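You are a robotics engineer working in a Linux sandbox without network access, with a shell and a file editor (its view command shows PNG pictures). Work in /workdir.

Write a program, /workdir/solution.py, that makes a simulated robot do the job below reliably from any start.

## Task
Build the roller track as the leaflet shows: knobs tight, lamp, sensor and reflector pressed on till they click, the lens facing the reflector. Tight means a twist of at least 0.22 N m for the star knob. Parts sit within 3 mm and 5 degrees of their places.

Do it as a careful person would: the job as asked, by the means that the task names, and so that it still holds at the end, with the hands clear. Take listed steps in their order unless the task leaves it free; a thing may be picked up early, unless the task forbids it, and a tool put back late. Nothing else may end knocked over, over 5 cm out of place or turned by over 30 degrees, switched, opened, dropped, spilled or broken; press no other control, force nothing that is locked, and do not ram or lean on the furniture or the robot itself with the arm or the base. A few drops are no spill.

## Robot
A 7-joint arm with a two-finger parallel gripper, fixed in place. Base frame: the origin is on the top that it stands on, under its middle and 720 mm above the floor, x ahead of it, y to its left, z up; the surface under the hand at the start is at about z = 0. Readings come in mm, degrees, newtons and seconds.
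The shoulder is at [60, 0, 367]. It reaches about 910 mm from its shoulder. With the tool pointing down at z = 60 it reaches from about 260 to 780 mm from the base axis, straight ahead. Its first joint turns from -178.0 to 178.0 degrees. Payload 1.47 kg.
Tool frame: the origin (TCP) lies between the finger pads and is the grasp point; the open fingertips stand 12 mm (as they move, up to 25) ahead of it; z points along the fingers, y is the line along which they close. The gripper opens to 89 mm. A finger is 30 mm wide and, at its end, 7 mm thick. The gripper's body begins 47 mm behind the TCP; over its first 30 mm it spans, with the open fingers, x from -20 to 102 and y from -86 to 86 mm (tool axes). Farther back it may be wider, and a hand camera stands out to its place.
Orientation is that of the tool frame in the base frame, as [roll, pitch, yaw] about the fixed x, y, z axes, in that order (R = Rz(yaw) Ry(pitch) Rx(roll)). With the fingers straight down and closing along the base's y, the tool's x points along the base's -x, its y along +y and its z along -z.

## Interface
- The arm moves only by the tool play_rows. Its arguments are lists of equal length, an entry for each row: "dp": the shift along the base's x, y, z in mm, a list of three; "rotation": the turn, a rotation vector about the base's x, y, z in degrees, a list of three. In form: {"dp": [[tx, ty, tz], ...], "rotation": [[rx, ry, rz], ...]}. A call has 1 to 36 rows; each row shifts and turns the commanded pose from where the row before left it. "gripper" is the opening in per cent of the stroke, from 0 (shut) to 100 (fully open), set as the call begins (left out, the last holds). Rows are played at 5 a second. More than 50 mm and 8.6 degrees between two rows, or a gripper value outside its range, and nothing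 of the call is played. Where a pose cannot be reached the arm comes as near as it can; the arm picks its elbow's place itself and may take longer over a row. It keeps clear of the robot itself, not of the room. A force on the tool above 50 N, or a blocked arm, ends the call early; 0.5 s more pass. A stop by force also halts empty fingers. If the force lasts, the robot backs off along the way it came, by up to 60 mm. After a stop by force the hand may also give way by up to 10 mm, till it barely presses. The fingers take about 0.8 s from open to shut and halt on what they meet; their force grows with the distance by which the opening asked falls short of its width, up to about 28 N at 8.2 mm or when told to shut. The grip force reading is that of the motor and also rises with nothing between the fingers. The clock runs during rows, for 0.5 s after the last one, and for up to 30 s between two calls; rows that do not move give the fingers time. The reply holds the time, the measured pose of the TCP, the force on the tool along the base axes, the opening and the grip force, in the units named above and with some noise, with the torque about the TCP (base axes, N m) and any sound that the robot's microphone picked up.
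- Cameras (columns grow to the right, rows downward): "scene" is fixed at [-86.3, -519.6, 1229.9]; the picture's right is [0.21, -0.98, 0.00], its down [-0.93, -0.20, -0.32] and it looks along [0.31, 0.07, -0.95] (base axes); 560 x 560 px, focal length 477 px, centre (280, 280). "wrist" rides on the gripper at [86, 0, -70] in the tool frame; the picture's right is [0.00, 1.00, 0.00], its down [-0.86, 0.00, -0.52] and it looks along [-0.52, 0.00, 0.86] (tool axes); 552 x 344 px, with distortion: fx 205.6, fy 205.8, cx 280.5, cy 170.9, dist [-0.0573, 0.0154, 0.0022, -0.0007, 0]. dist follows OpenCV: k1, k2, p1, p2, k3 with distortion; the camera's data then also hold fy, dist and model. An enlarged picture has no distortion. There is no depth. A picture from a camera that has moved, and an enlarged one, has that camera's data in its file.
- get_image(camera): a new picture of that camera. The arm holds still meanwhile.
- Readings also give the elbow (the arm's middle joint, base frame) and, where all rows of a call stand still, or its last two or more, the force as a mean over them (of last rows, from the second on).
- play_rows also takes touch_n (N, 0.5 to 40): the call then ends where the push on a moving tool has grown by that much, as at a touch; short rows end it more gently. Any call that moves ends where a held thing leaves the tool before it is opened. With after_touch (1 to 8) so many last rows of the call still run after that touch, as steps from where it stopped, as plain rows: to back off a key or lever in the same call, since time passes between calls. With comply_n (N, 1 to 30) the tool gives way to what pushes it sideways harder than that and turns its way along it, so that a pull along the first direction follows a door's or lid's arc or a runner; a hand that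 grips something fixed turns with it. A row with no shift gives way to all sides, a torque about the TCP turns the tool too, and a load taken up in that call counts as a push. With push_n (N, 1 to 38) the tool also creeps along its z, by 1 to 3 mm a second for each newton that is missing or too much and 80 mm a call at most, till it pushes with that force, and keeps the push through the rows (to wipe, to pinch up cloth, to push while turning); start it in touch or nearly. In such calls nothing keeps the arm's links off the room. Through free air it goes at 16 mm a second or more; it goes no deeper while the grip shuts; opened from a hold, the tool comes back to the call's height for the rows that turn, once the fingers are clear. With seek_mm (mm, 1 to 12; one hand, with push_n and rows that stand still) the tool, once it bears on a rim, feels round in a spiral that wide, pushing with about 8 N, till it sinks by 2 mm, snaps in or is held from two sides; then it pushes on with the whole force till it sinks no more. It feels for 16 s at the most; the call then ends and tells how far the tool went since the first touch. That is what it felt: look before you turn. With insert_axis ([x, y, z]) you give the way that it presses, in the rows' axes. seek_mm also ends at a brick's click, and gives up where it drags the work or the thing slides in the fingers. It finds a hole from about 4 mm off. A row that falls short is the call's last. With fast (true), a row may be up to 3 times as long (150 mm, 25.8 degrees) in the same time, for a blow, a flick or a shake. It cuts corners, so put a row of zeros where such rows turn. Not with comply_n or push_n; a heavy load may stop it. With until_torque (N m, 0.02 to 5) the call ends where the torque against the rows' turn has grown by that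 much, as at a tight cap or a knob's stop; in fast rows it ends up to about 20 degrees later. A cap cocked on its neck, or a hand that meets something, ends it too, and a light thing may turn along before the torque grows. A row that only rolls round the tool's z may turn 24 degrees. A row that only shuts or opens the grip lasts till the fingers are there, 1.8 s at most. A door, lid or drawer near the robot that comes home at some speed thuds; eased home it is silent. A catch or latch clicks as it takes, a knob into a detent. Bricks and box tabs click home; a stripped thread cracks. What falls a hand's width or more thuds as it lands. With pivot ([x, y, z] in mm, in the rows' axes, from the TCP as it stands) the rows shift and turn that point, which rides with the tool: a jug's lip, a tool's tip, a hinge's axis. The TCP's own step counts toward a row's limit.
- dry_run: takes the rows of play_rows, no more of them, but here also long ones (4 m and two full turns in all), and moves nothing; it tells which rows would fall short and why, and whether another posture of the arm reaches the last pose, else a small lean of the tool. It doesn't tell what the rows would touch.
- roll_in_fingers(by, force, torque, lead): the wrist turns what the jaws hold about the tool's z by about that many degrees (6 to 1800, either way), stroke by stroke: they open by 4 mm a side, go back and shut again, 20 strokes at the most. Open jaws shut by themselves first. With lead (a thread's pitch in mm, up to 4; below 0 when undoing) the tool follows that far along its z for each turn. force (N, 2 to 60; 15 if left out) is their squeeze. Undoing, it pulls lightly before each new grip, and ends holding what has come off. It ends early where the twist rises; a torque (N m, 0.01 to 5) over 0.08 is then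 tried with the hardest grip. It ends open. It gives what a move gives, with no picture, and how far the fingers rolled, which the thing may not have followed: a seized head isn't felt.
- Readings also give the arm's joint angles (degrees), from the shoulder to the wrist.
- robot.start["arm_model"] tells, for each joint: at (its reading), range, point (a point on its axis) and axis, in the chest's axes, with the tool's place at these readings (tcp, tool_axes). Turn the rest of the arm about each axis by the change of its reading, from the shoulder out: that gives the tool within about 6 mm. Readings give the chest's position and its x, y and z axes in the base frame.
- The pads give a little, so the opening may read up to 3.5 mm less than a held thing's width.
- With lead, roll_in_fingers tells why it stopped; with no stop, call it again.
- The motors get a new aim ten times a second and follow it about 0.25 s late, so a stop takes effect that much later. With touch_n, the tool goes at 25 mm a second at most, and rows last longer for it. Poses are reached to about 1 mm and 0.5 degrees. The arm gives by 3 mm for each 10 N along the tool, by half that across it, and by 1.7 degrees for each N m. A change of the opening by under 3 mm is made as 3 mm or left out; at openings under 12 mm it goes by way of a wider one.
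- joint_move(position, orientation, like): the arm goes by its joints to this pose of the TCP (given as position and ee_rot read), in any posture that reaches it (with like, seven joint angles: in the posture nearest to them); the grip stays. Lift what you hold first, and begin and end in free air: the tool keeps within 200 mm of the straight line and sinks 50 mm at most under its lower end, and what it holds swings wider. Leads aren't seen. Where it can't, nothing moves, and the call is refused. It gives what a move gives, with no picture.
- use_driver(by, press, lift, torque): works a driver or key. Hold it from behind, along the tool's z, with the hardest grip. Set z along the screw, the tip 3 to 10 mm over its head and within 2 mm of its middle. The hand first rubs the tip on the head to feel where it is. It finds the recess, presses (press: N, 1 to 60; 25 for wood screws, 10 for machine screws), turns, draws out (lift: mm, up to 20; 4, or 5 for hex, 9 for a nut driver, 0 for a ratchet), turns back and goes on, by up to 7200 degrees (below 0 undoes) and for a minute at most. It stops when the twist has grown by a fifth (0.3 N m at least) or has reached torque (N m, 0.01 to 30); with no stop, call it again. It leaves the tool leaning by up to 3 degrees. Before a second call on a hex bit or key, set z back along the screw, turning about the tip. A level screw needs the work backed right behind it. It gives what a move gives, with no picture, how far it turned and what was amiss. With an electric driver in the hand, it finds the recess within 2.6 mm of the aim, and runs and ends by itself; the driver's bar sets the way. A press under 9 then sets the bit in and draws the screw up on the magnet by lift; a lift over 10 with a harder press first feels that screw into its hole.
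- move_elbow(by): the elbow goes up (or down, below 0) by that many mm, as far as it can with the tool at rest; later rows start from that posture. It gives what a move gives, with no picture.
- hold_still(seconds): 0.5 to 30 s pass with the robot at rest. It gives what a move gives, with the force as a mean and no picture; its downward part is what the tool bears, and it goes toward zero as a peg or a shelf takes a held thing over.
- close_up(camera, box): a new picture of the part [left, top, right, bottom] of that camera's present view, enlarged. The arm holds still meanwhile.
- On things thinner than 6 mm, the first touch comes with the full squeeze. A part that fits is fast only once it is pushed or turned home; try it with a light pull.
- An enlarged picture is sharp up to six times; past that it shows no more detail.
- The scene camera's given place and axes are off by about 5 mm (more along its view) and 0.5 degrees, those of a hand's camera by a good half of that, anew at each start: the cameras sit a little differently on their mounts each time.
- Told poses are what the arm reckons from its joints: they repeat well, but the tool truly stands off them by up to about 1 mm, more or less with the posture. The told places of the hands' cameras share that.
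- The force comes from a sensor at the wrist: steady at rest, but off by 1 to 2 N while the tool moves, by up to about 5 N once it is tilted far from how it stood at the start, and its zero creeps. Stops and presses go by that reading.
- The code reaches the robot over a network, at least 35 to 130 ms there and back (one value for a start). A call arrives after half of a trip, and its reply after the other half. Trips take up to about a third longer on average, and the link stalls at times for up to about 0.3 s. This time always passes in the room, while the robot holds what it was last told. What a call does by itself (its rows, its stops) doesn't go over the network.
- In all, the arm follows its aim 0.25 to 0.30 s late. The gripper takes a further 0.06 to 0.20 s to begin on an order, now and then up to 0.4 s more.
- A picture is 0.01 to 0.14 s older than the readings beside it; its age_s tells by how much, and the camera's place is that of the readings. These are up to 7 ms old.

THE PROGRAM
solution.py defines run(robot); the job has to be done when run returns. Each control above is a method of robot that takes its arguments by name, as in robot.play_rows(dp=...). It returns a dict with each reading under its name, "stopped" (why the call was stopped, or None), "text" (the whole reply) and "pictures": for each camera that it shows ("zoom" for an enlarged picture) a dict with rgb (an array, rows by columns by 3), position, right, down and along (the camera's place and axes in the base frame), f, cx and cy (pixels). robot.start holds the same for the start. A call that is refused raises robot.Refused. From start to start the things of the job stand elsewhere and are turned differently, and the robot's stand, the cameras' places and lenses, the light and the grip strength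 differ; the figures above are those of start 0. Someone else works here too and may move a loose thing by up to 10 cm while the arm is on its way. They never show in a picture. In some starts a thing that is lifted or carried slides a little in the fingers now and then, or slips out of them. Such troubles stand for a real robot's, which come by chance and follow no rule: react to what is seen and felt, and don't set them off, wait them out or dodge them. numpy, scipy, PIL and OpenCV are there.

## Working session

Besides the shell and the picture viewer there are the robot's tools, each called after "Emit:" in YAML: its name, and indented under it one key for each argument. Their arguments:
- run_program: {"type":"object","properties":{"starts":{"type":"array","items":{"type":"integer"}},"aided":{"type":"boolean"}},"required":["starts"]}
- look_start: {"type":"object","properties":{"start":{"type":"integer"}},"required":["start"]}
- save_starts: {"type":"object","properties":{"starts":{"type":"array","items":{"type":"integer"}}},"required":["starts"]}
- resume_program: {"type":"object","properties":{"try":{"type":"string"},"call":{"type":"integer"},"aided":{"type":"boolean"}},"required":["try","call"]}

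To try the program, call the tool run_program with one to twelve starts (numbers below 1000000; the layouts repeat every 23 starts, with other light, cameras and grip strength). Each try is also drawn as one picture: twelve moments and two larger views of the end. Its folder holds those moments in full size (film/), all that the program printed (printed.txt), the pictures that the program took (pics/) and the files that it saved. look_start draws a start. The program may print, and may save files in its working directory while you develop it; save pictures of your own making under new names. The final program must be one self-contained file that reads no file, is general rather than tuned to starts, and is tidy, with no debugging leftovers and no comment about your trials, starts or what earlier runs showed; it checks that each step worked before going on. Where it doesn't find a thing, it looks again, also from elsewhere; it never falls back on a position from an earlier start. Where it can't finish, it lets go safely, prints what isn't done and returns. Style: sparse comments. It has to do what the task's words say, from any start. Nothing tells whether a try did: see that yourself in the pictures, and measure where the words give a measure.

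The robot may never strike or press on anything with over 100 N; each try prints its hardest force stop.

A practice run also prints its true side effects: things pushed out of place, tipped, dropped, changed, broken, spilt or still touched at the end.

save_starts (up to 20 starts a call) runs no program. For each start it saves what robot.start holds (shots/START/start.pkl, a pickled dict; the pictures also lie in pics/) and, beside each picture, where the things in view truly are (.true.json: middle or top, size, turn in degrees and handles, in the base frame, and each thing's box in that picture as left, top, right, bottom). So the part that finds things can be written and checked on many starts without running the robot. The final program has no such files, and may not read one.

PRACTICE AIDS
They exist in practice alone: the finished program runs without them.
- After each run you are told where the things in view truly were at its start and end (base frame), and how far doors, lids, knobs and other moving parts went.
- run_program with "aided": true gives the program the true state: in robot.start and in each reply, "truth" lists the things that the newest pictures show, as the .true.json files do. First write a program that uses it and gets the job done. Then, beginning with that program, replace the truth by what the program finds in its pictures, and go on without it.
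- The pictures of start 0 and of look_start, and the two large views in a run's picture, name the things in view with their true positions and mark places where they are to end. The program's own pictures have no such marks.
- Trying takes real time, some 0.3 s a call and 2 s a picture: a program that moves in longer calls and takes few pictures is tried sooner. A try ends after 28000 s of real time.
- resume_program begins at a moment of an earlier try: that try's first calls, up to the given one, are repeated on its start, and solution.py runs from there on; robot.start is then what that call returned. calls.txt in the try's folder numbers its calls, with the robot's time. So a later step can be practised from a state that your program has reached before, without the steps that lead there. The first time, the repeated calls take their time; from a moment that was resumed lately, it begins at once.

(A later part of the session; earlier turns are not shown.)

View /workdir/start0/pics/000_scene.png

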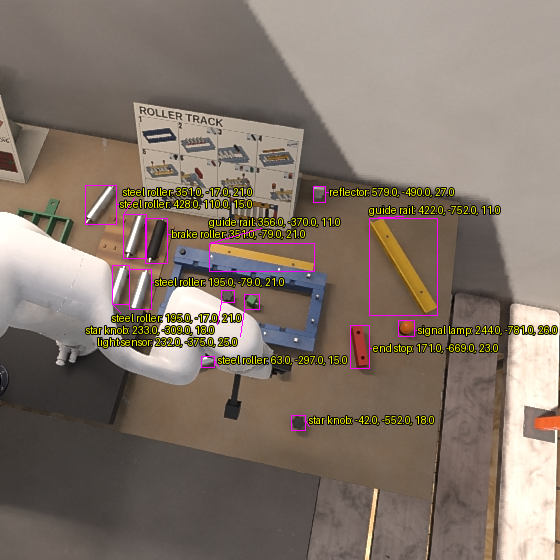

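Emit:
run_program:
  starts: [0,1,2,3,4,5,6,7,8,9,10,11]

```text
start 0: the program ran to its end; ended at 43 s after 41 calls; force stops 0; side effects: none; picture: runs/007_start0/film.png
truly, at the start (base frame, mm): steel roller middle [63.0, -297.0, 15.0], turned 29.0 degrees; steel roller middle [195.0, -17.0, 21.0], turned -90.0 degrees; steel roller middle [195.0, -79.0, 21.0], turned -90.0 degrees; steel roller middle [428.0, 110.0, 15.0], turned 74.0 degrees; steel roller middle [351.0, -17.0, 21.0], turned -90.0 degrees; brake roller middle [351.0, -79.0, 21.0], turned -90.0 degrees; guide rail middle [356.0, -370.0, 11.0], turned -90.0 degrees; guide rail middle [422.0, -752.0, 11.0], turned -142.0 degrees; end stop middle [171.0, -669.0, 23.0], turned -72.0 degrees; star knob middle [233.0, -309.0, 18.0], turned -79.0 degrees; star knob middle [-42.0, -552.0, 18.0], turned 148.0 degrees; star knob middle [66.0, -405.0, 18.0], turned -145.0 degrees; star knob middle [76.0, -483.0, 18.0], turned 144.0 degrees; light sensor middle [232.0, -375.0, 25.0], turned -17.0 degrees; reflector middle [579.0, -490.0, 27.0], turned 94.0 degrees; signal lamp middle [244.0, -781.0, 26.0], turned -93.0 degrees
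truly, at the end (base frame, mm): steel roller middle [63.0, -297.0, 15.0], turned 29.0 degrees; steel roller middle [195.0, -17.0, 21.0], turned -90.0 degrees; steel roller middle [195.0, -79.0, 21.0], turned -90.0 degrees; steel roller middle [428.0, 110.0, 15.0], turned 74.0 degrees; steel roller middle [351.0, -17.0, 21.0], turned -90.0 degrees; brake roller middle [351.0, -79.0, 21.0], turned -90.0 degrees; guide rail middle [356.0, -370.0, 11.0], turned -90.0 degrees; guide rail middle [422.0, -752.0, 11.0], turned -142.0 degrees; end stop middle [171.0, -669.0, 23.0], turned -72.0 degrees; star knob middle [233.0, -309.0, 18.0], turned -79.0 degrees; star knob middle [-42.0, -552.0, 18.0], turned 148.0 degrees; star knob middle [66.0, -405.0, 18.0], turned -145.0 degrees; star knob middle [76.0, -483.0, 18.0], turned 144.0 degrees; light sensor middle [232.0, -375.0, 25.0], turned -17.0 degrees; reflector middle [579.0, -490.0, 27.0], turned 94.0 degrees; signal lamp middle [244.0, -781.0, 26.0], turned -93.0 degrees
': 0.5} p[341.8, -350.8, 380.0] r[179.8, 0.0, -141.5] F[0.08, -0.11, -0.17] T[0.02, 0.01, 0.0] w89.0/0.0 q[-24, -6, -26, 114, -3, 72, 92]  
    . 15.7 play_ [-213.3, -93.9, 0.0] {} p[127.8, -444.1, 379.3] r[179.9, 0.4, -170.9] F[-0.2, -0.4, 0.0] T[0.06, -0.03, -0.01] w89.0/0.0 q[-39, -7, -40, 114, -4, 71, 93]  
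    . 16.8 hold_  {'seconds': 0.5} p[128.3, -444.0, 379.4] r[179.9, 0.3, -170.8] F[-0.15, -0.24, -0.01] T[0.05, -0.04, -0.01] w89.0/0.1 q[-39, -7, -40, 114, -5, 71, 93]  
    . 19.5 play_ [-209.2, 16.8, 0.6] {} p[-81.1, -427.3, 379.9] r[-179.7, -0.1, 161.6] F[0.2, 0.1, -0.1] T[0.0, 0.04, 0.0] w89.0/0.0 q[-49, -10, -55, 114, -9, 72, 98]  
    . 20.7 hold_  {'seconds': 0.5} p[-80.8, -427.5, 379.9] r[-179.7, -0.1, 161.6] F[0.28, -0.04, -0.06] T[0.04, 0.04, 0.0] w89.0/0.1 q[-49, -10, -55, 114, -9, 72, 98]  
    . 26.7 play_ [-22.2, 8.2, 0.1] {} p[-101.8, -420.3, 380.0] r[179.9, -0.4, -21.4] F[0.0, 0.0, 0.0] T[0.0, 0.0, 0.0] w89.0/0.0 q[-19, -37, -73, 112, -35, 82, -61]  
    . 27.8 hold_  {'seconds': 0.5} p[-102.2, -420.3, 380.0] r[179.9, -0.3, -21.6] F[0.0, -0.01, -0.08] T[0.0, 0.01, 0.01] w89.0/0.1 q[-19, -37, -73, 112, -35, 82, -61]  
    . 30.4 play_ [230.7, -24.4, 0.0] {} p[128.3, -444.2, 379.5] r[179.9, 0.3, 8.9] F[0.0, -0.4, -0.3] T[0.03, 0.0, 0.0] w89.0/0.1 q[7, -31, -73, 113, -30, 79, -66]  
    . 31.5 hold_  {'seconds': 0.5} p[128.4, -444.4, 379.5] r[179.8, 0.2, 8.8] F[-0.06, 0.01, -0.17] T[-0.02, 0.0, 0.01] w89.0/0.1 q[7, -31, -73, 113, -30, 79, -66]  
    . 34.0 play_ [213.4, 93.5, 0.5] {} p[341.9, -350.7, 380.6] r[-179.8, -0.2, 38.8] F[0.1, -0.3, 0.1] T[0.05, 0.01, -0.01] w89.0/0.0 q[33, -24, -72, 113, -24, 76, -71]  
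    . 35.1 hold_  {'seconds': 0.5} p[341.8, -350.8, 380.6] r[-179.7, -0.1, 38.8] F[0.07, -0.21, -0.05] T[0.03, 0.02, 0.0] w89.0/0.1 q[33, -24, -72, 113, -24, 76, -71]  
    . 38.0 play_ [137.8, 187.7, -0.6] {} p[479.3, -163.5, 380.2] r[179.8, 0.2, 68.6] F[0.0, 0.1, -0.1] T[0.0, 0.0, 0.0] w89.0/0.0 q[54, -17, -67, 114, -16, 73, -77]  
    . 39.1 hold_  {'seconds': 0.5} p[479.3, -163.5, 380.1] r[179.8, 0.1, 68.6] F[-0.02, -0.15, -0.03] T[0.02, -0.01, 0.01] w89.0/0.0 q[54, -17, -67, 114, -16, 73, -77]  
    . 41.7 play_ [25.7, 231.9, -0.1] {} p[505.2, 69.2, 380.3] r[180.0, 0.1, 98.7] F[0.3, -0.2, -0.1] T[0.03, 0.03, 0.01] w89.0/0.1 q[69, -10, -56, 114, -9, 72, -83]  
    . 42.9 hold_  {'seconds': 0.5} p[505.1, 68.8, 379.8] r[-179.9, 0.1, 98.7] F[0.24, -0.1, -0.25] T[0.02, 0.03, 0.01] w89.0/0.1 q[69, -10, -56, 114, -9, 72, -83]

start 1: the program ran to its end; ended at 43 s after 41 calls; force stops 0; side effects: none; picture: runs/007_start1/film.png
truly, at the start (base frame, mm): steel roller middle [245.0, 95.0, 21.0], turned -90.0 degrees; steel roller middle [245.0, 33.0, 21.0], turned -90.0 degrees; steel roller middle [245.0, -29.0, 21.0], turned -90.0 degrees; steel roller middle [552.0, 85.0, 15.0], turned -59.0 degrees; steel roller middle [386.0, 31.0, 21.0], turned 171.0 degrees; brake roller middle [297.0, -320.0, 15.0], turned 15.0 degrees; guide rail middle [422.0, -253.0, 11.0], turned -94.0 degrees; guide rail middle [466.0, -578.0, 11.0], turned -18.0 degrees; end stop middle [398.0, -744.0, 23.0], turned 178.0 degrees; star knob middle [428.0, -454.0, 18.0], turned 48.0 degrees; star knob middle [260.0, -648.0, 18.0], turned -145.0 degrees; star knob middle [236.0, -717.0, 18.0], turned 39.0 degrees; star knob middle [81.0, -757.0, 18.0],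 turned -48.0 degrees; light sensor middle [160.0, -450.0, 25.0], turned -138.0 degrees; reflector middle [257.0, -446.0, 27.0], turned 55.0 degrees; signal lamp middle [151.0, -600.0, 26.0], turned 85.0 degrees
truly, at the end (base frame, mm): steel roller middle [245.0, 95.0, 21.0], turned -90.0 degrees; steel roller middle [245.0, 33.0, 21.0], turned -90.0 degrees; steel roller middle [245.0, -29.0, 21.0], turned -90.0 degrees; steel roller middle [552.0, 85.0, 15.0], turned -59.0 degrees; steel roller middle [386.0, 31.0, 21.0], turned 171.0 degrees; brake roller middle [297.0, -320.0, 15.0], turned 15.0 degrees; guide rail middle [422.0, -253.0, 11.0], turned -94.0 degrees; guide rail middle [466.0, -578.0, 11.0], turned -18.0 degrees; end stop middle [398.0, -744.0, 23.0], turned 178.0 degrees; star knob middle [428.0, -454.0, 18.0], turned 48.0 degrees; star knob middle [260.0, -648.0, 18.0], turned -145.0 degrees; star knob middle [236.0, -717.0, 18.0], turned 39.0 degrees; star knob middle [81.0, -757.0, 18.0], turned -48.0 degrees; light sensor middle [160.0, -450.0, 25.0], turned -138.0 degrees; reflector middle [257.0, -446.0, 27.0], turned 55.0 degrees; signal lamp middle [151.0, -600.0, 26.0], turned 85.0 degrees
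1.4, 379.9] r[179.9, 0.0, -132.3] F[0.15, -0.05, 0.1] T[0.03, 0.02, 0.0] w88.8/0.0 q[-15, -6, -25, 114, -3, 71, 92]  
    . 15.6 play_ [-195.3, -126.7, 0.1] {} p[199.2, -428.5, 379.8] r[179.9, 0.0, -162.1] F[-0.1, 0.1, -0.3] T[-0.02, -0.01, 0.01] w88.8/0.1 q[-30, -7, -40, 114, -4, 72, 94]  
    . 16.7 hold_  {'seconds': 0.5} p[199.6, -428.3, 379.9] r[179.9, -0.1, -162.0] F[0.07, -0.05, -0.18] T[0.02, -0.03, 0.0] w88.8/0.0 q[-30, -7, -40, 114, -5, 72, 94]  
    . 19.3 play_ [-209.9, -16.2, 0.1] {} p[-10.3, -443.8, 379.9] r[180.0, 0.2, 171.2] F[-0.1, -0.2, -0.2] T[0.03, -0.02, 0.0] w88.8/0.1 q[-40, -10, -56, 114, -9, 72, 97]  
    . 20.4 hold_  {'seconds': 0.5} p[-9.9, -444.5, 379.9] r[180.0, 0.1, 171.2] F[0.06, -0.27, 0.01] T[0.04, 0.0, -0.01] w88.8/0.1 q[-40, -10, -56, 114, -9, 72, 97]  
    . 26.4 play_ [-23.6, 4.3, 0.1] {} p[-34.3, -440.1, 379.6] r[-179.8, -0.3, -11.9] F[0.4, -0.2, -0.3] T[0.03, 0.05, 0.0] w88.8/0.1 q[-10, -37, -73, 112, -35, 82, -62]  
    . 27.6 hold_  {'seconds': 0.5} p[-34.3, -440.1, 379.6] r[-179.8, -0.3, -12.0] F[0.12, -0.15, -0.02] T[0.04, 0.0, 0.0] w88.8/0.1 q[-10, -37, -73, 112, -35, 82, -62]  
    . 30.1 play_ [233.5, 12.0, 0.4] {} p[199.0, -428.3, 380.4] r[-179.8, 0.1, 17.7] F[-0.4, -0.5, -0.2] T[0.07, -0.05, -0.01] w88.8/0.0 q[16, -30, -73, 112, -30, 79, -66]  
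    . 31.3 hold_  {'seconds': 0.5} p[199.0, -428.3, 380.4] r[-179.8, 0.0, 17.7] F[-0.07, -0.33, -0.05] T[0.03, 0.02, 0.0] w88.8/0.0 q[16, -30, -73, 112, -29, 79, -66]  
    . 34.0 play_ [195.6, 126.9, -0.4] {} p[395.3, -300.5, 380.1] r[179.6, 0.4, 48.2] F[0.3, -0.3, 0.2] T[0.04, 0.04, 0.0] w88.8/0.0 q[41, -24, -72, 113, -24, 76, -71]  
    . 35.2 hold_  {'seconds': 0.5} p[395.0, -300.7, 380.1] r[179.6, 0.3, 48.2] F[-0.03, -0.3, 0.16] T[0.03, 0.01, 0.0] w88.8/0.2 q[41, -24, -72, 113, -24, 76, -71]  
    . 37.7 play_ [105.4, 206.8, -0.1] {} p[500.5, -94.1, 380.3] r[179.9, -0.2, 77.8] F[0.0, -0.2, -0.4] T[0.06, -0.01, 0.0] w88.8/0.1 q[63, -16, -68, 114, -16, 73, -77]  
    . 38.9 hold_  {'seconds': 0.5} p[500.4, -94.6, 379.9] r[179.9, -0.3, 77.8] F[-0.05, -0.37, -0.08] T[0.09, -0.02, 0.0] w88.8/0.0 q[63, -16, -68, 114, -16, 73, -77]  
    . 41.4 play_ [-12.1, 233.4, 0.1] {} p[487.7, 139.6, 380.0] r[-179.9, 0.0, 108.1] F[-0.1, -0.1, -0.1] T[0.02, -0.01, 0.01] w88.8/0.0 q[80, -10, -57, 114, -9, 72, -83]  
    . 42.6 hold_  {'seconds': 0.5} p[487.8, 139.3, 379.8] r[-179.9, 0.1, 108.1] F[-0.09, -0.06, -0.03] T[-0.03, -0.02, 0.01] w88.8/0.0 q[80, -10, -57, 114, -9, 72, -83]

start 2: the program ran to its end; ended at 42 s after 41 calls; force stops 0; side effects: none; picture: runs/007_start2/film.png
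truly, at the start (base frame, mm): steel roller middle [272.0, -78.0, 15.0], turned -87.0 degrees; steel roller middle [245.0, 33.0, 21.0], turned -90.0 degrees; steel roller middle [102.0, -248.0, 15.0], turned 179.0 degrees; steel roller middle [472.0, 168.0, 15.0], turned 70.0 degrees; steel roller middle [401.0, 33.0, 21.0], turned -90.0 degrees; brake roller middle [401.0, -29.0, 21.0], turned -90.0 degrees; guide rail middle [429.0, -247.0, 11.0], turned -101.0 degrees; guide rail middle [430.0, -579.0, 11.0], turned 93.0 degrees; end stop middle [278.0, -276.0, 23.0], turned 174.0 degrees; star knob middle [267.0, -786.0, 18.0], turned -71.0 degrees; star knob middle [268.0, -391.0, 18.0], turned 137.0 degrees; star knob middle [320.0, -554.0, 18.0], turned -137.0 degrees; star knob middle [76.0, -571.0, 18.0], turned -134.0 degrees; light sensor middle [566.0, -528.0, 25.0], turned 0.0 degrees; reflector middle [163.0, -557.0, 27.0], turned 2.0 degrees; signal lamp middle [204.0, -640.0, 26.0], turned 17.0 degrees
truly, at the end (base frame, mm): steel roller middle [272.0, -78.0, 15.0], turned -87.0 degrees; steel roller middle [245.0, 33.0, 21.0], turned -90.0 degrees; steel roller middle [102.0, -248.0, 15.0], turned 179.0 degrees; steel roller middle [472.0, 168.0, 15.0], turned 70.0 degrees; steel roller middle [401.0, 33.0, 21.0], turned -90.0 degrees; brake roller middle [401.0, -29.0, 21.0], turned -90.0 degrees; guide rail middle [429.0, -247.0, 11.0], turned -101.0 degrees; guide rail middle [430.0, -579.0, 11.0], turned 93.0 degrees; end stop middle [278.0, -276.0, 23.0], turned 174.0 degrees; star knob middle [267.0, -786.0, 18.0], turned -71.0 degrees; star knob middle [268.0, -391.0, 18.0], turned 137.0 degrees; star knob middle [320.0, -554.0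, 18.0], turned -137.0 degrees; star knob middle [76.0, -571.0, 18.0], turned -134.0 degrees; light sensor middle [566.0, -528.0, 25.0], turned 0.0 degrees; reflector middle [163.0, -557.0, 27.0], turned 2.0 degrees; signal lamp middle [204.0, -640.0, 26.0], turned 17.0 degrees
ld_  {'seconds': 0.5} p[327.7, -361.8, 380.2] r[179.8, 0.0, -143.7] F[-0.04, 0.08, -0.08] T[-0.02, 0.03, 0.0] w88.9/0.0 q[-30, -6, -22, 114, -2, 72, 92]  
    . 15.2 play_ [-216.4, -85.3, -0.2] {} p[111.0, -446.6, 379.8] r[179.9, -0.3, -173.5] F[-0.2, 0.4, 0.0] T[-0.07, -0.02, 0.01] w88.9/0.1 q[-44, -7, -37, 114, -5, 72, 94]  
    . 16.3 hold_  {'seconds': 0.5} p[111.6, -446.4, 379.7] r[179.9, -0.4, -173.4] F[0.0, 0.1, -0.1] T[0.02, 0.02, 0.0] w88.9/0.0 q[-44, -7, -37, 114, -5, 72, 94]  
    . 18.9 play_ [-208.9, 24.8, 0.3] {} p[-97.5, -422.3, 379.7] r[-179.8, 0.1, 159.5] F[0.2, -0.2, 0.1] T[0.02, 0.04, 0.0] w88.9/0.1 q[-58, -9, -50, 114, -7, 71, 96]  
    . 19.9 hold_  {'seconds': 0.5} p[-97.2, -422.5, 379.8] r[-179.8, 0.0, 159.5] F[0.01, 0.04, -0.07] T[-0.03, 0.03, 0.0] w88.9/0.2 q[-58, -9, -50, 114, -7, 71, 96]  
    . 25.7 play_ [-21.9, 9.7, 0.2] {} p[-118.9, -412.4, 380.1] r[-179.8, 0.1, -23.5] F[0.0, 0.1, 0.1] T[-0.01, 0.01, 0.0] w88.9/0.0 q[-31, -23, -72, 113, -22, 76, -72]  
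    . 26.8 hold_  {'seconds': 0.5} p[-119.0, -412.4, 380.1] r[-179.8, 0.1, -23.6] F[0.02, 0.08, 0.01] T[-0.05, 0.04, 0.0] w88.9/0.0 q[-31, -23, -72, 113, -22, 76, -72]  
    . 29.2 play_ [230.3, -34.7, -0.1] {} p[111.9, -446.4, 380.2] r[180.0, 0.2, 6.7] F[-0.1, 0.1, -0.1] T[-0.02, 0.0, 0.01] w88.9/0.0 q[-10, -15, -66, 114, -15, 73, -78]  
    . 30.3 hold_  {'seconds': 0.5} p[111.8, -446.3, 380.0] r[180.0, 0.1, 6.7] F[0.0, 0.01, -0.04] T[0.01, -0.03, 0.0] w88.9/0.1 q[-10, -15, -66, 114, -15, 73, -78]  
    . 33.6 play_ [216.2, 84.8, 0.0] {} p[326.6, -362.1, 379.8] r[180.0, 0.0, 36.2] F[-0.2, 0.0, 0.0] T[-0.01, -0.03, 0.0] w88.9/0.0 q[4, -10, -54, 114, -8, 72, -83]  
    . 34.6 hold_  {'seconds': 0.5} p[326.7, -362.2, 379.8] r[180.0, 0.1, 36.2] F[0.02, 0.02, -0.06] T[-0.01, 0.01, 0.0] w88.9/0.1 q[4, -10, -54, 114, -8, 72, -83]  
    . 37.0 play_ [146.1, 183.1, 0.2] {} p[472.8, -178.8, 380.0] r[179.9, 0.0, 66.8] F[-0.2, 0.3, -0.2] T[-0.05, -0.02, 0.0] w88.9/0.1 q[17, -7, -39, 114, -5, 71, -86]  
    . 38.1 hold_  {'seconds': 0.5} p[472.6, -179.3, 380.2] r[179.9, 0.0, 66.7] F[-0.13, 0.1, -0.1] T[-0.01, 0.0, 0.0] w88.9/0.0 q[17, -7, -39, 114, -5, 71, -86]  
    . 40.6 play_ [34.5, 230.6, -0.2] {} p[507.0, 51.2, 380.2] r[179.9, 0.0, 96.5] F[-0.2, 0.2, -0.1] T[-0.02, -0.02, 0.01] w88.9/0.1 q[30, -6, -22, 114, -2, 71, -88]  
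    . 41.7 hold_  {'seconds': 0.5} p[507.0, 50.8, 380.3] r[179.9, -0.1, 96.5] F[0.02, 0.03, -0.02] T[0.02, 0.02, 0.0] w88.9/0.2 q[30, -6, -22, 114, -2, 71, -88]

start 3: the program ran to its end; ended at 41 s after 41 calls; force stops 0; side effects: none; picture: runs/007_start3/film.png
truly, at the start (base frame, mm): steel roller middle [245.0, 195.0, 21.0], turned -90.0 degrees; steel roller middle [245.0, 133.0, 21.0], turned -90.0 degrees; steel roller middle [245.0, 71.0, 21.0], turned -90.0 degrees; steel roller middle [562.0, 176.0, 15.0], turned 97.0 degrees; steel roller middle [401.0, 133.0, 21.0], turned -90.0 degrees; brake roller middle [401.0, 71.0, 21.0], turned -90.0 degrees; guide rail middle [434.0, -146.0, 11.0], turned 86.0 degrees; guide rail middle [452.0, -465.0, 11.0], turned -90.0 degrees; end stop middle [364.0, -418.0, 23.0], turned -91.0 degrees; star knob middle [360.0, -535.0, 18.0], turned 27.0 degrees; star knob middle [306.0, -330.0, 18.0], turned 165.0 degrees; star knob middle [98.0, -275.0, 18.0], turned -34.0 degrees; star knob middle [130.0, -444.0, 18.0], turned -159.0 degrees; light sensor middle [227.0, -522.0, 25.0], turned 68.0 degrees; reflector middle [134.0, -675.0, 27.0], turned -22.0 degrees; signal lamp middle [550.0, -613.0, 26.0], turned -151.0 degrees
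truly, at the end (base frame, mm): steel roller middle [245.0, 195.0, 21.0], turned -90.0 degrees; steel roller middle [245.0, 133.0, 21.0], turned -90.0 degrees; steel roller middle [245.0, 71.0, 21.0], turned -90.0 degrees; steel roller middle [562.0, 176.0, 15.0], turned 97.0 degrees; steel roller middle [401.0, 133.0, 21.0], turned -90.0 degrees; brake roller middle [401.0, 71.0, 21.0], turned -90.0 degrees; guide rail middle [434.0, -146.0, 11.0], turned 86.0 degrees; guide rail middle [452.0, -465.0, 11.0], turned -90.0 degrees; end stop middle [364.0, -418.0, 23.0], turned -91.0 degrees; star knob middle [360.0, -535.0, 18.0], turned 27.0 degrees; star knob middle [306.0, -330.0, 18.0], turned 165.0 degrees; star knob middle [98.0, -275.0, 18.0], turned -34.0 degrees; star knob middle [130.0, -444.0, 18.0], turned -159.0 degrees; light sensor middle [227.0, -522.0, 25.0], turned 68.0 degrees; reflector middle [134.0, -675.0, 27.0], turned -22.0 degrees; signal lamp middle [550.0, -613.0, 26.0], turned -151.0 degrees
{'seconds': 0.5} p[444.3, -235.1, 380.8] r[179.9, 0.2, -121.3] F[0.02, 0.13, -0.14] T[-0.02, 0.02, 0.0] w88.7/0.1 q[1, -6, -31, 114, -3, 72, 92]  
    . 16.3 play_ [-168.9, -160.1, -0.8] {} p[275.2, -395.5, 379.4] r[179.9, -0.1, -151.4] F[-0.2, 0.3, -0.1] T[-0.05, -0.02, 0.01] w88.7/0.1 q[-14, -8, -45, 114, -6, 72, 95]  
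    . 17.4 hold_  {'seconds': 0.5} p[275.3, -395.4, 379.4] r[179.9, -0.2, -151.3] F[-0.05, 0.08, 0.05] T[-0.04, -0.01, 0.0] w88.7/0.1 q[-14, -8, -45, 114, -6, 72, 95]  
    . 19.7 play_ [-202.8, -54.4, 0.6] {} p[72.2, -449.4, 380.5] r[179.9, 0.4, -178.9] F[0.1, 0.1, 0.0] T[-0.01, 0.02, 0.0] w88.7/0.1 q[-29, -10, -56, 114, -8, 72, 97]  
    . 20.8 hold_  {'seconds': 0.5} p[72.3, -449.4, 380.4] r[179.9, 0.3, -178.9] F[0.06, 0.19, 0.0] T[-0.04, 0.01, 0.0] w88.7/0.1 q[-29, -10, -56, 114, -8, 72, 97]  
    . 26.5 play_ [-23.4, -0.5, -0.4] {} p[48.3, -450.5, 379.9] r[-179.9, -0.6, -1.3] F[0.1, 0.1, 0.1] T[-0.01, 0.02, 0.0] w88.7/0.1 q[0, -37, -73, 112, -35, 82, -62]  
    . 27.5 hold_  {'seconds': 0.5} p[48.5, -450.2, 379.7] r[-179.9, -0.6, -1.4] F[0.14, 0.12, 0.11] T[0.0, -0.01, 0.0] w88.7/0.1 q[0, -37, -73, 112, -35, 82, -62]  
    . 29.9 play_ [226.9, 55.0, 0.3] {} p[276.2, -394.9, 380.3] r[-179.9, 0.6, 28.5] F[-0.1, 0.2, -0.4] T[-0.03, -0.02, 0.0] w88.7/0.1 q[27, -30, -73, 112, -30, 79, -66]  
    . 30.9 hold_  {'seconds': 0.5} p[275.8, -395.0, 380.3] r[-179.9, 0.5, 28.5] F[-0.11, 0.17, -0.06] T[-0.01, -0.01, 0.0] w88.7/0.0 q[27, -30, -73, 112, -30, 79, -66]  
    . 33.4 play_ [168.3, 160.4, -0.3] {} p[444.2, -234.7, 380.2] r[179.8, 0.0, 58.7] F[0.0, -0.2, 0.0] T[0.03, 0.01, 0.0] w88.7/0.1 q[51, -24, -72, 113, -23, 75, -72]  
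    . 34.5 hold_  {'seconds': 0.5} p[444.0, -235.0, 380.0] r[179.8, -0.1, 58.6] F[-0.07, 0.07, 0.01] T[0.01, -0.03, 0.0] w88.7/0.1 q[51, -24, -72, 113, -23, 75, -72]  
    . 36.8 play_ [66.0, 223.8, 0.0] {} p[509.9, -11.3, 379.8] r[-179.8, 0.2, 88.9] F[0.0, -0.2, -0.1] T[0.02, 0.0, 0.01] w88.7/0.1 q[73, -16, -68, 114, -15, 73, -78]  
    . 37.8 hold_  {'seconds': 0.5} p[510.0, -11.0, 379.8] r[-179.8, 0.1, 88.8] F[0.01, 0.03, 0.0] T[-0.03, 0.05, 0.0] w88.7/0.1 q[73, -16, -68, 114, -15, 73, -78]  
    . 40.2 play_ [-54.7, 226.2, 0.2] {} p[455.0, 215.4, 379.9] r[179.9, 0.1, 118.7] F[0.0, 0.1, 0.1] T[-0.02, 0.01, 0.0] w88.7/0.0 q[90, -11, -57, 114, -9, 72, -82]  
    . 41.2 hold_  {'seconds': 0.5} p[455.2, 214.9, 380.1] r[179.9, 0.0, 118.6] F[0.05, -0.1, 0.07] T[0.02, 0.0, 0.0] w88.7/0.1 q[90, -11, -57, 114, -9, 72, -82]

start 4: the program ran to its end; ended at 43 s after 41 calls; force stops 0; side effects: none; picture: runs/007_start4/film.png
truly, at the start (base frame, mm): steel roller middle [245.0, 95.0, 21.0], turned -90.0 degrees; steel roller middle [58.0, -196.0, 15.0], turned -55.0 degrees; steel roller middle [324.0, -83.0, 15.0], turned 90.0 degrees; steel roller middle [420.0, 142.0, 20.0], turned 4.0 degrees; steel roller middle [401.0, 33.0, 21.0], turned -90.0 degrees; brake roller middle [287.0, -222.0, 15.0], turned -25.0 degrees; guide rail middle [428.0, -272.0, 11.0], turned -96.0 degrees; guide rail middle [431.0, -637.0, 11.0], turned -169.0 degrees; end stop middle [86.0, -664.0, 23.0], turned 82.0 degrees; star knob middle [106.0, -332.0, 18.0], turned 27.0 degrees; star knob middle [93.0, -475.0, 18.0], turned 107.0 degrees; star knob middle [312.0, -453.0, 18.0], turned -113.0 degrees; star knob middle [314.0, -354.0, 18.0], turned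 -129.0 degrees; light sensor middle [231.0, -725.0, 25.0], turned -108.0 degrees; reflector middle [232.0, -588.0, 27.0], turned -170.0 degrees; signal lamp middle [360.0, -766.0, 26.0], turned 22.0 degrees
truly, at the end (base frame, mm): steel roller middle [245.0, 95.0, 21.0], turned -90.0 degrees; steel roller middle [58.0, -196.0, 15.0], turned -55.0 degrees; steel roller middle [324.0, -83.0, 15.0], turned 90.0 degrees; steel roller middle [420.0, 142.0, 20.0], turned 4.0 degrees; steel roller middle [401.0, 33.0, 21.0], turned -90.0 degrees; brake roller middle [287.0, -222.0, 15.0], turned -25.0 degrees; guide rail middle [428.0, -272.0, 11.0], turned -96.0 degrees; guide rail middle [431.0, -637.0, 11.0], turned -169.0 degrees; end stop middle [86.0, -664.0, 23.0], turned 82.0 degrees; star knob middle [106.0, -332.0, 18.0], turned 27.0 degrees; star knob middle [93.0, -475.0, 18.0], turned 107.0 degrees; star knob middle [312.0, -453.0, 18.0], turned -113.0 degrees; star knob middle [314.0, -354.0, 18.0], turned -129.0 degrees; light sensor middle [231.0, -725.0, 25.0], turned -108.0 degrees; reflector middle [232.0, -588.0, 27.0], turned -170.0 degrees; signal lamp middle [360.0, -766.0, 26.0], turned 22.0 degrees
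05.8, -288.9, 380.1] r[179.6, 0.0, -129.7] F[-0.03, 0.1, -0.07] T[-0.03, 0.01, 0.01] w88.8/0.1 q[-15, -5, -24, 114, -2, 72, 92]  
    . 15.5 play_ [-190.5, -133.4, -0.1] {} p[214.8, -422.8, 380.3] r[-180.0, 0.1, -160.0] F[0.3, -0.4, 0.0] T[0.04, 0.05, 0.01] w88.8/0.0 q[-23, -8, -44, 114, -6, 72, 95]  
    . 16.7 hold_  {'seconds': 0.5} p[215.3, -422.5, 380.2] r[180.0, 0.0, -159.9] F[0.01, -0.05, -0.03] T[0.01, 0.0, 0.0] w88.8/0.1 q[-23, -8, -44, 114, -6, 72, 95]  
    . 19.2 play_ [-208.7, -24.3, -0.2] {} p[5.9, -446.4, 379.8] r[-179.7, 0.1, 173.0] F[0.1, 0.1, -0.1] T[-0.04, 0.03, 0.0] w88.8/0.0 q[-38, -10, -55, 114, -9, 72, 97]  
    . 20.3 hold_  {'seconds': 0.5} p[6.3, -446.5, 379.8] r[-179.7, 0.1, 173.1] F[0.13, 0.03, -0.13] T[-0.05, 0.06, 0.01] w88.8/0.0 q[-38, -10, -55, 114, -9, 72, 97]  
    . 26.5 play_ [-23.0, 3.1, 0.2] {} p[-16.7, -443.6, 379.5] r[-180.0, -0.1, -9.7] F[0.4, 0.1, -0.2] T[-0.02, 0.07, 0.01] w88.8/0.2 q[-8, -36, -73, 112, -35, 82, -62]  
    . 27.6 hold_  {'seconds': 0.5} p[-16.9, -443.6, 379.6] r[-180.0, -0.1, -9.8] F[0.1, -0.02, 0.02] T[0.01, 0.01, 0.01] w88.8/0.1 q[-8, -36, -73, 112, -35, 82, -62]  
    . 30.2 play_ [232.2, 21.3, 0.4] {} p[214.9, -422.4, 380.2] r[179.9, 0.3, 20.2] F[0.1, 0.0, -0.1] T[-0.01, 0.04, 0.01] w88.8/0.0 q[18, -30, -73, 113, -29, 78, -66]  
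    . 31.3 hold_  {'seconds': 0.5} p[215.4, -422.2, 380.2] r[179.9, 0.2, 20.2] F[0.15, 0.05, -0.04] T[-0.05, 0.02, 0.0] w88.8/0.0 q[18, -30, -73, 113, -29, 78, -66]  
    . 33.9 play_ [190.2, 134.1, -0.2] {} p[405.9, -287.8, 380.0] r[-179.9, 0.2, 50.1] F[-0.1, 0.1, 0.4] T[-0.01, -0.02, 0.01] w88.8/0.1 q[43, -23, -72, 113, -23, 76, -72]  
    . 35.0 hold_  {'seconds': 0.5} p[405.7, -288.1, 380.1] r[-179.9, 0.1, 50.0] F[-0.18, -0.06, 0.23] T[0.05, -0.01, 0.01] w88.8/0.1 q[43, -23, -72, 113, -23, 76, -72]  
    . 37.6 play_ [97.6, 211.5, -0.1] {} p[503.5, -76.2, 379.6] r[-179.9, -0.1, 80.2] F[-0.2, -0.2, 0.0] T[0.01, -0.02, 0.01] w88.8/0.1 q[64, -16, -67, 114, -15, 73, -78]  
    . 38.7 hold_  {'seconds': 0.5} p[503.5, -76.6, 379.7] r[-179.9, -0.2, 80.1] F[-0.16, -0.13, 0.1] T[-0.01, -0.01, 0.01] w88.8/0.0 q[64, -16, -67, 114, -15, 73, -78]  
    . 41.4 play_ [-21.3, 232.0, 0.3] {} p[482.1, 155.8, 380.0] r[180.0, 0.0, 110.4] F[0.1, 0.1, 0.1] T[-0.01, 0.03, 0.01] w88.8/0.1 q[79, -10, -55, 114, -8, 72, -83]  
    . 42.5 hold_  {'seconds': 0.5} p[482.3, 155.3, 380.1] r[-180.0, -0.1, 110.3] F[0.0, 0.04, 0.05] T[-0.01, 0.01, 0.01] w88.8/0.0 q[79, -10, -55, 114, -8, 72, -83]

start 5: the program ran to its end; ended at 42 s after 41 calls; force stops 0; side effects: none; picture: runs/007_start5/film.png
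truly, at the start (base frame, mm): steel roller middle [245.0, 95.0, 21.0], turned -90.0 degrees; steel roller middle [245.0, 33.0, 21.0], turned -90.0 degrees; steel roller middle [89.0, -263.0, 15.0], turned 131.0 degrees; steel roller middle [401.0, 95.0, 21.0], turned -90.0 degrees; steel roller middle [401.0, 33.0, 21.0], turned -90.0 degrees; brake roller middle [401.0, -29.0, 21.0], turned -90.0 degrees; guide rail middle [420.0, -223.0, 11.0], turned -84.0 degrees; guide rail middle [500.0, -607.0, 11.0], turned -97.0 degrees; end stop middle [68.0, -621.0, 23.0], turned -170.0 degrees; star knob middle [424.0, -479.0, 18.0], turned -6.0 degrees; star knob middle [240.0, -549.0, 18.0], turned -53.0 degrees; star knob middle [134.0, -541.0, 18.0], turned 170.0 degrees; star knob middle [355.0, -726.0, 18.0], turned 155.0 degrees; light sensor middle [63.0, -358.0, 25.0], turned 84.0 degrees; reflector middle [127.0, -597.0, 27.0], turned -47.0 degrees; signal lamp middle [152.0, -482.0, 26.0], turned -64.0 degrees
truly, at the end (base frame, mm): steel roller middle [245.0, 95.0, 21.0], turned -90.0 degrees; steel roller middle [245.0, 33.0, 21.0], turned -90.0 degrees; steel roller middle [89.0, -263.0, 15.0], turned 131.0 degrees; steel roller middle [401.0, 95.0, 21.0], turned -90.0 degrees; steel roller middle [401.0, 33.0, 21.0], turned -90.0 degrees; brake roller middle [401.0, -29.0, 21.0], turned -90.0 degrees; guide rail middle [420.0, -223.0, 11.0], turned -84.0 degrees; guide rail middle [500.0, -607.0, 11.0], turned -97.0 degrees; end stop middle [68.0, -621.0, 23.0], turned -170.0 degrees; star knob middle [424.0, -479.0, 18.0], turned -6.0 degrees; star knob middle [240.0, -549.0, 18.0], turned -53.0 degrees; star knob middle [134.0, -541.0, 18.0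], turned 170.0 degrees; star knob middle [355.0, -726.0, 18.0], turned 155.0 degrees; light sensor middle [63.0, -358.0, 25.0], turned 84.0 degrees; reflector middle [127.0, -597.0, 27.0], turned -47.0 degrees; signal lamp middle [152.0, -482.0, 26.0], turned -64.0 degrees
79.9] r[179.9, -0.1, -134.4] F[0.33, 0.38, -0.14] T[-0.07, 0.07, 0.01] w88.8/0.1 q[-10, -6, -33, 114, -4, 71, 93]  
    . 17.2 play_ [-200.5, -118.6, 0.1] {} p[179.4, -433.9, 379.6] r[179.9, -0.1, -165.0] F[-0.6, 0.3, -0.7] T[-0.04, -0.09, 0.0] w88.8/0.0 q[-26, -8, -46, 114, -6, 72, 95]  
    . 18.2 hold_  {'seconds': 0.5} p[179.8, -433.7, 379.4] r[179.9, -0.2, -164.9] F[-0.62, 0.33, -0.53] T[-0.04, -0.09, 0.0] w88.8/0.1 q[-26, -8, -46, 114, -6, 72, 95]  
    . 20.5 play_ [-210.4, -7.1, 0.6] {} p[-30.5, -441.1, 380.5] r[-179.8, 0.4, 168.6] F[0.0, 0.7, -0.3] T[-0.08, 0.0, -0.01] w88.8/0.1 q[-40, -11, -57, 114, -9, 72, 97]  
    . 21.6 hold_  {'seconds': 0.5} p[-30.6, -441.4, 380.3] r[-179.8, 0.4, 168.7] F[-0.19, 0.11, -0.26] T[0.0, -0.05, 0.0] w88.8/0.0 q[-40, -11, -57, 114, -9, 72, 97]  
    . 27.3 play_ [-22.9, 5.9, -0.3] {} p[-54.1, -436.2, 379.9] r[-180.0, -0.5, -14.9] F[-0.3, 0.3, -0.3] T[-0.04, -0.05, 0.0] w88.8/0.0 q[-12, -38, -73, 112, -36, 83, -61]  
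    . 28.3 hold_  {'seconds': 0.5} p[-54.2, -436.0, 380.1] r[-180.0, -0.5, -15.0] F[-0.26, 0.39, -0.34] T[-0.05, -0.03, 0.0] w88.8/0.1 q[-12, -38, -73, 112, -36, 83, -61]  
    . 30.6 play_ [233.6, 2.1, -0.1] {} p[179.5, -433.5, 379.7] r[-179.9, 0.5, 15.5] F[0.1, 0.0, -0.1] T[-0.01, 0.03, 0.0] w88.8/0.1 q[14, -31, -73, 112, -31, 80, -65]  
    . 31.7 hold_  {'seconds': 0.5} p[179.1, -433.5, 379.7] r[-179.9, 0.4, 15.5] F[-0.01, 0.22, 0.09] T[-0.05, 0.03, 0.0] w88.8/0.0 q[14, -31, -73, 112, -31, 80, -65]  
    . 34.0 play_ [201.2, 117.5, 0.3] {} p[380.9, -316.0, 380.5] r[180.0, -0.3, 45.1] F[-0.2, 0.1, 0.2] T[-0.02, -0.03, 0.0] w88.8/0.0 q[40, -25, -72, 113, -24, 76, -70]  
    . 35.0 hold_  {'seconds': 0.5} p[380.7, -316.1, 380.4] r[-180.0, -0.4, 45.1] F[-0.15, 0.02, 0.14] T[-0.02, -0.02, 0.0] w88.8/0.1 q[40, -25, -72, 113, -24, 76, -70]  
    . 37.4 play_ [114.7, 202.6, -0.4] {} p[495.5, -113.4, 379.6] r[-180.0, 0.4, 75.6] F[0.1, 0.3, 0.0] T[-0.04, 0.0, 0.0] w88.8/0.0 q[62, -18, -69, 114, -18, 74, -76]  
    . 38.4 hold_  {'seconds': 0.5} p[495.5, -113.4, 379.6] r[-180.0, 0.3, 75.6] F[-0.18, 0.27, -0.07] T[-0.06, -0.04, 0.01] w88.8/0.0 q[62, -18, -69, 114, -18, 74, -76]  
    . 40.9 play_ [-1.8, 232.9, 0.4] {} p[493.4, 119.8, 380.1] r[179.7, 0.0, 105.3] F[0.3, 0.1, -0.4] T[-0.03, 0.04, 0.01] w88.8/0.0 q[78, -12, -58, 114, -10, 72, -82]  
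    . 41.9 hold_  {'seconds': 0.5} p[493.6, 119.3, 380.2] r[179.7, -0.1, 105.2] F[0.25, 0.2, -0.43] T[-0.04, 0.05, 0.0] w88.8/0.1 q[78, -12, -58, 114, -10, 72, -82]

start 6: the program ran to its end; ended at 43 s after 41 calls; force stops 0; side effects: none; picture: runs/007_start6/film.png
truly, at the start (base frame, mm): steel roller middle [177.0, 170.0, 21.0], turned -45.0 degrees; steel roller middle [221.0, 126.0, 21.0], turned -45.0 degrees; steel roller middle [414.0, -28.0, 15.0], turned 10.0 degrees; steel roller middle [365.0, 412.0, 15.0], turned -79.0 degrees; steel roller middle [331.0, 236.0, 21.0], turned -45.0 degrees; brake roller middle [375.0, 192.0, 21.0], turned -45.0 degrees; guide rail middle [550.0, 75.0, 11.0], turned -42.0 degrees; guide rail middle [863.0, -80.0, 11.0], turned 116.0 degrees; end stop middle [381.0, -305.0, 23.0], turned 92.0 degrees; star knob middle [358.0, -172.0, 18.0], turned -160.0 degrees; star knob middle [514.0, -387.0, 18.0], turned 129.0 degrees; star knob middle [623.0, -448.0, 18.0], turned -120.0 degrees; star knob middle [658.0, -340.0, 18.0], turned -38.0 degrees; light sensor middle [734.0, -149.0, 25.0], turned -149.0 degrees; reflector middle [567.0, -158.0, 27.0], turned 53.0 degrees; signal lamp middle [736.0, -384.0, 26.0], turned -143.0 degrees
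truly, at the end (base frame, mm): steel roller middle [177.0, 170.0, 21.0], turned -45.0 degrees; steel roller middle [221.0, 126.0, 21.0], turned -45.0 degrees; steel roller middle [414.0, -28.0, 15.0], turned 10.0 degrees; steel roller middle [365.0, 412.0, 15.0], turned -79.0 degrees; steel roller middle [331.0, 236.0, 21.0], turned -45.0 degrees; brake roller middle [375.0, 192.0, 21.0], turned -45.0 degrees; guide rail middle [550.0, 75.0, 11.0], turned -42.0 degrees; guide rail middle [863.0, -80.0, 11.0], turned 116.0 degrees; end stop middle [381.0, -305.0, 23.0], turned 92.0 degrees; star knob middle [358.0, -172.0, 18.0], turned -160.0 degrees; star knob middle [514.0, -387.0, 18.0], turned 129.0 degrees; star knob middle [623.0, -448.0, 18.0], turned -120.0 degrees; star knob middle [658.0, -340.0, 18.0], turned -38.0 degrees; light sensor middle [734.0, -149.0, 25.0], turned -149.0 degrees; reflector middle [567.0, -158.0, 27.0], turned 53.0 degrees; signal lamp middle [736.0, -384.0, 26.0], turned -143.0 degrees
 p[507.9, 44.8, 380.5] r[179.8, -0.2, -84.2] F[0.09, -0.57, 0.03] T[0.07, 0.03, -0.01] w89.0/0.0 q[29, -6, -23, 114, -2, 72, 92]  
    . 17.2 play_ [-37.8, -230.0, -0.5] {} p[470.2, -185.3, 379.5] r[-179.8, 0.4, -114.4] F[0.6, -0.5, -0.3] T[0.07, 0.09, 0.0] w89.0/0.0 q[19, -7, -42, 114, -5, 71, 94]  
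    . 18.3 hold_  {'seconds': 0.5} p[470.6, -185.2, 379.7] r[-179.8, 0.3, -114.3] F[0.47, -0.2, -0.58] T[0.03, 0.09, 0.0] w89.0/0.0 q[19, -7, -41, 114, -5, 71, 94]  
    . 20.7 play_ [-129.2, -166.1, 0.3] {} p[341.1, -350.7, 380.3] r[-179.8, -0.1, -141.5] F[0.0, -0.3, -0.5] T[0.05, 0.01, 0.0] w89.0/0.0 q[4, -10, -52, 114, -8, 72, 97]  
    . 21.8 hold_  {'seconds': 0.5} p[341.2, -351.0, 380.5] r[-179.8, -0.2, -141.4] F[0.26, -0.25, -0.52] T[0.02, 0.06, 0.0] w89.0/0.1 q[4, -9, -52, 114, -8, 72, 97]  
    . 27.5 play_ [-18.6, -14.5, -0.5] {} p[322.6, -365.9, 380.4] r[179.8, -0.2, 35.8] F[0.5, -0.1, -0.6] T[0.01, 0.08, 0.01] w89.0/0.1 q[36, -34, -73, 112, -33, 80, -64]  
    . 28.6 hold_  {'seconds': 0.5} p[322.4, -366.0, 380.3] r[179.9, -0.1, 35.7] F[0.38, -0.15, -0.42] T[0.02, 0.06, 0.0] w89.0/0.1 q[36, -34, -73, 112, -33, 80, -64]  
    . 30.9 play_ [147.7, 180.8, -0.3] {} p[470.4, -184.4, 379.4] r[-179.9, -0.1, 65.5] F[0.2, 0.0, -1.1] T[0.01, 0.02, -0.01] w89.0/0.0 q[62, -27, -73, 113, -26, 77, -68]  
    . 32.0 hold_  {'seconds': 0.5} p[470.1, -184.7, 379.3] r[-179.9, -0.2, 65.5] F[0.1, -0.2, -0.93] T[0.04, 0.01, 0.0] w89.0/0.2 q[62, -27, -73, 113, -26, 77, -68]  
    . 34.4 play_ [37.7, 229.3, 0.7] {} p[507.8, 44.6, 380.1] r[179.7, 0.3, 95.9] F[0.3, -0.3, -0.5] T[0.04, 0.03, 0.0] w89.0/0.0 q[85, -20, -70, 114, -20, 74, -74]  
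    . 35.5 hold_  {'seconds': 0.5} p[507.8, 44.4, 380.1] r[179.7, 0.2, 95.8] F[0.13, -0.36, -0.61] T[0.04, 0.02, 0.01] w89.0/0.0 q[84, -20, -70, 114, -20, 74, -74]  
    . 37.8 play_ [-82.4, 218.1, -0.1] {} p[425.2, 262.7, 380.6] r[-180.0, -0.1, 125.8] F[0.1, 0.0, -0.5] T[-0.01, 0.01, 0.01] w89.0/0.0 q[105, -13, -63, 114, -12, 73, -80]  
    . 38.9 hold_  {'seconds': 0.5} p[425.2, 262.8, 380.4] r[180.0, 0.0, 125.9] F[0.14, 0.09, -0.5] T[-0.03, 0.05, 0.0] w89.0/0.1 q[105, -13, -63, 114, -12, 73, -80]  
    . 41.3 play_ [-180.0, 147.3, -0.4] {} p[245.1, 410.0, 379.7] r[-179.9, 0.0, 155.7] F[0.6, -0.3, -0.6] T[0.06, 0.09, 0.01] w89.0/0.1 q[119, -9, -50, 114, -7, 72, -84]  
    . 42.3 hold_  {'seconds': 0.5} p[245.5, 409.9, 379.6] r[-179.9, 0.1, 155.7] F[0.58, -0.46, -0.53] T[0.07, 0.06, 0.01] w89.0/0.0 q[119, -8, -50, 114, -7, 72, -84]

start 7: the program ran to its end; ended at 39 s after 41 calls; force stops 0; side effects: none; picture: runs/007_start7/film.png
truly, at the start (base frame, mm): steel roller middle [245.0, 95.0, 21.0], turned -90.0 degrees; steel roller middle [245.0, 33.0, 21.0], turned -90.0 degrees; steel roller middle [245.0, -29.0, 21.0], turned -90.0 degrees; steel roller middle [401.0, 95.0, 21.0], turned -90.0 degrees; steel roller middle [401.0, 33.0, 21.0], turned -90.0 degrees; brake roller middle [401.0, -29.0, 21.0], turned -90.0 degrees; guide rail middle [440.0, -229.0, 11.0], turned -84.0 degrees; guide rail middle [449.0, -622.0, 11.0], turned -88.0 degrees; end stop middle [283.0, -388.0, 23.0], turned 52.0 degrees; star knob middle [90.0, -289.0, 18.0], turned 6.0 degrees; star knob middle [139.0, -720.0, 18.0], turned 147.0 degrees; star knob middle [215.0, -607.0, 18.0], turned 34.0 degrees; star knob middle [129.0, -445.0,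 18.0], turned 37.0 degrees; light sensor middle [121.0, -774.0, 25.0], turned 66.0 degrees; reflector middle [134.0, -579.0, 27.0], turned -62.0 degrees; signal lamp middle [594.0, -513.0, 26.0], turned 135.0 degrees
truly, at the end (base frame, mm): steel roller middle [245.0, 95.0, 21.0], turned -90.0 degrees; steel roller middle [245.0, 33.0, 21.0], turned -90.0 degrees; steel roller middle [245.0, -29.0, 21.0], turned -90.0 degrees; steel roller middle [401.0, 95.0, 21.0], turned -90.0 degrees; steel roller middle [401.0, 33.0, 21.0], turned -90.0 degrees; brake roller middle [401.0, -29.0, 21.0], turned -90.0 degrees; guide rail middle [440.0, -229.0, 11.0], turned -84.0 degrees; guide rail middle [449.0, -622.0, 11.0], turned -88.0 degrees; end stop middle [283.0, -388.0, 23.0], turned 52.0 degrees; star knob middle [90.0, -289.0, 18.0], turned 6.0 degrees; star knob middle [139.0, -720.0, 18.0], turned 147.0 degrees; star knob middle [215.0, -607.0, 18.0], turned 34.0 degrees; star knob middle [129.0, -445.0, 18.0], turned 37.0 degrees; light sensor middle [121.0, -774.0, 25.0], turned 66.0 degrees; reflector middle [134.0, -579.0, 27.0], turned -62.0 degrees; signal lamp middle [594.0, -513.0, 26.0], turned 135.0 degrees
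380.9] r[-180.0, 0.1, -127.9] F[0.05, 0.29, 0.04] T[-0.05, -0.01, -0.01] w88.8/0.1 q[-9, -6, -27, 114, -3, 71, 92]  
    . 13.9 play_ [-186.4, -140.4, -0.9] {} p[228.5, -417.2, 379.7] r[-179.8, 0.1, -158.1] F[-0.2, -0.1, -0.1] T[0.01, -0.04, -0.01] w88.8/0.1 q[-25, -8, -41, 114, -5, 71, 94]  
    . 14.9 hold_  {'seconds': 0.5} p[229.0, -417.0, 380.0] r[-179.8, 0.0, -158.1] F[0.07, -0.15, -0.2] T[0.0, -0.01, -0.01] w88.8/0.1 q[-24, -7, -41, 114, -5, 71, 94]  
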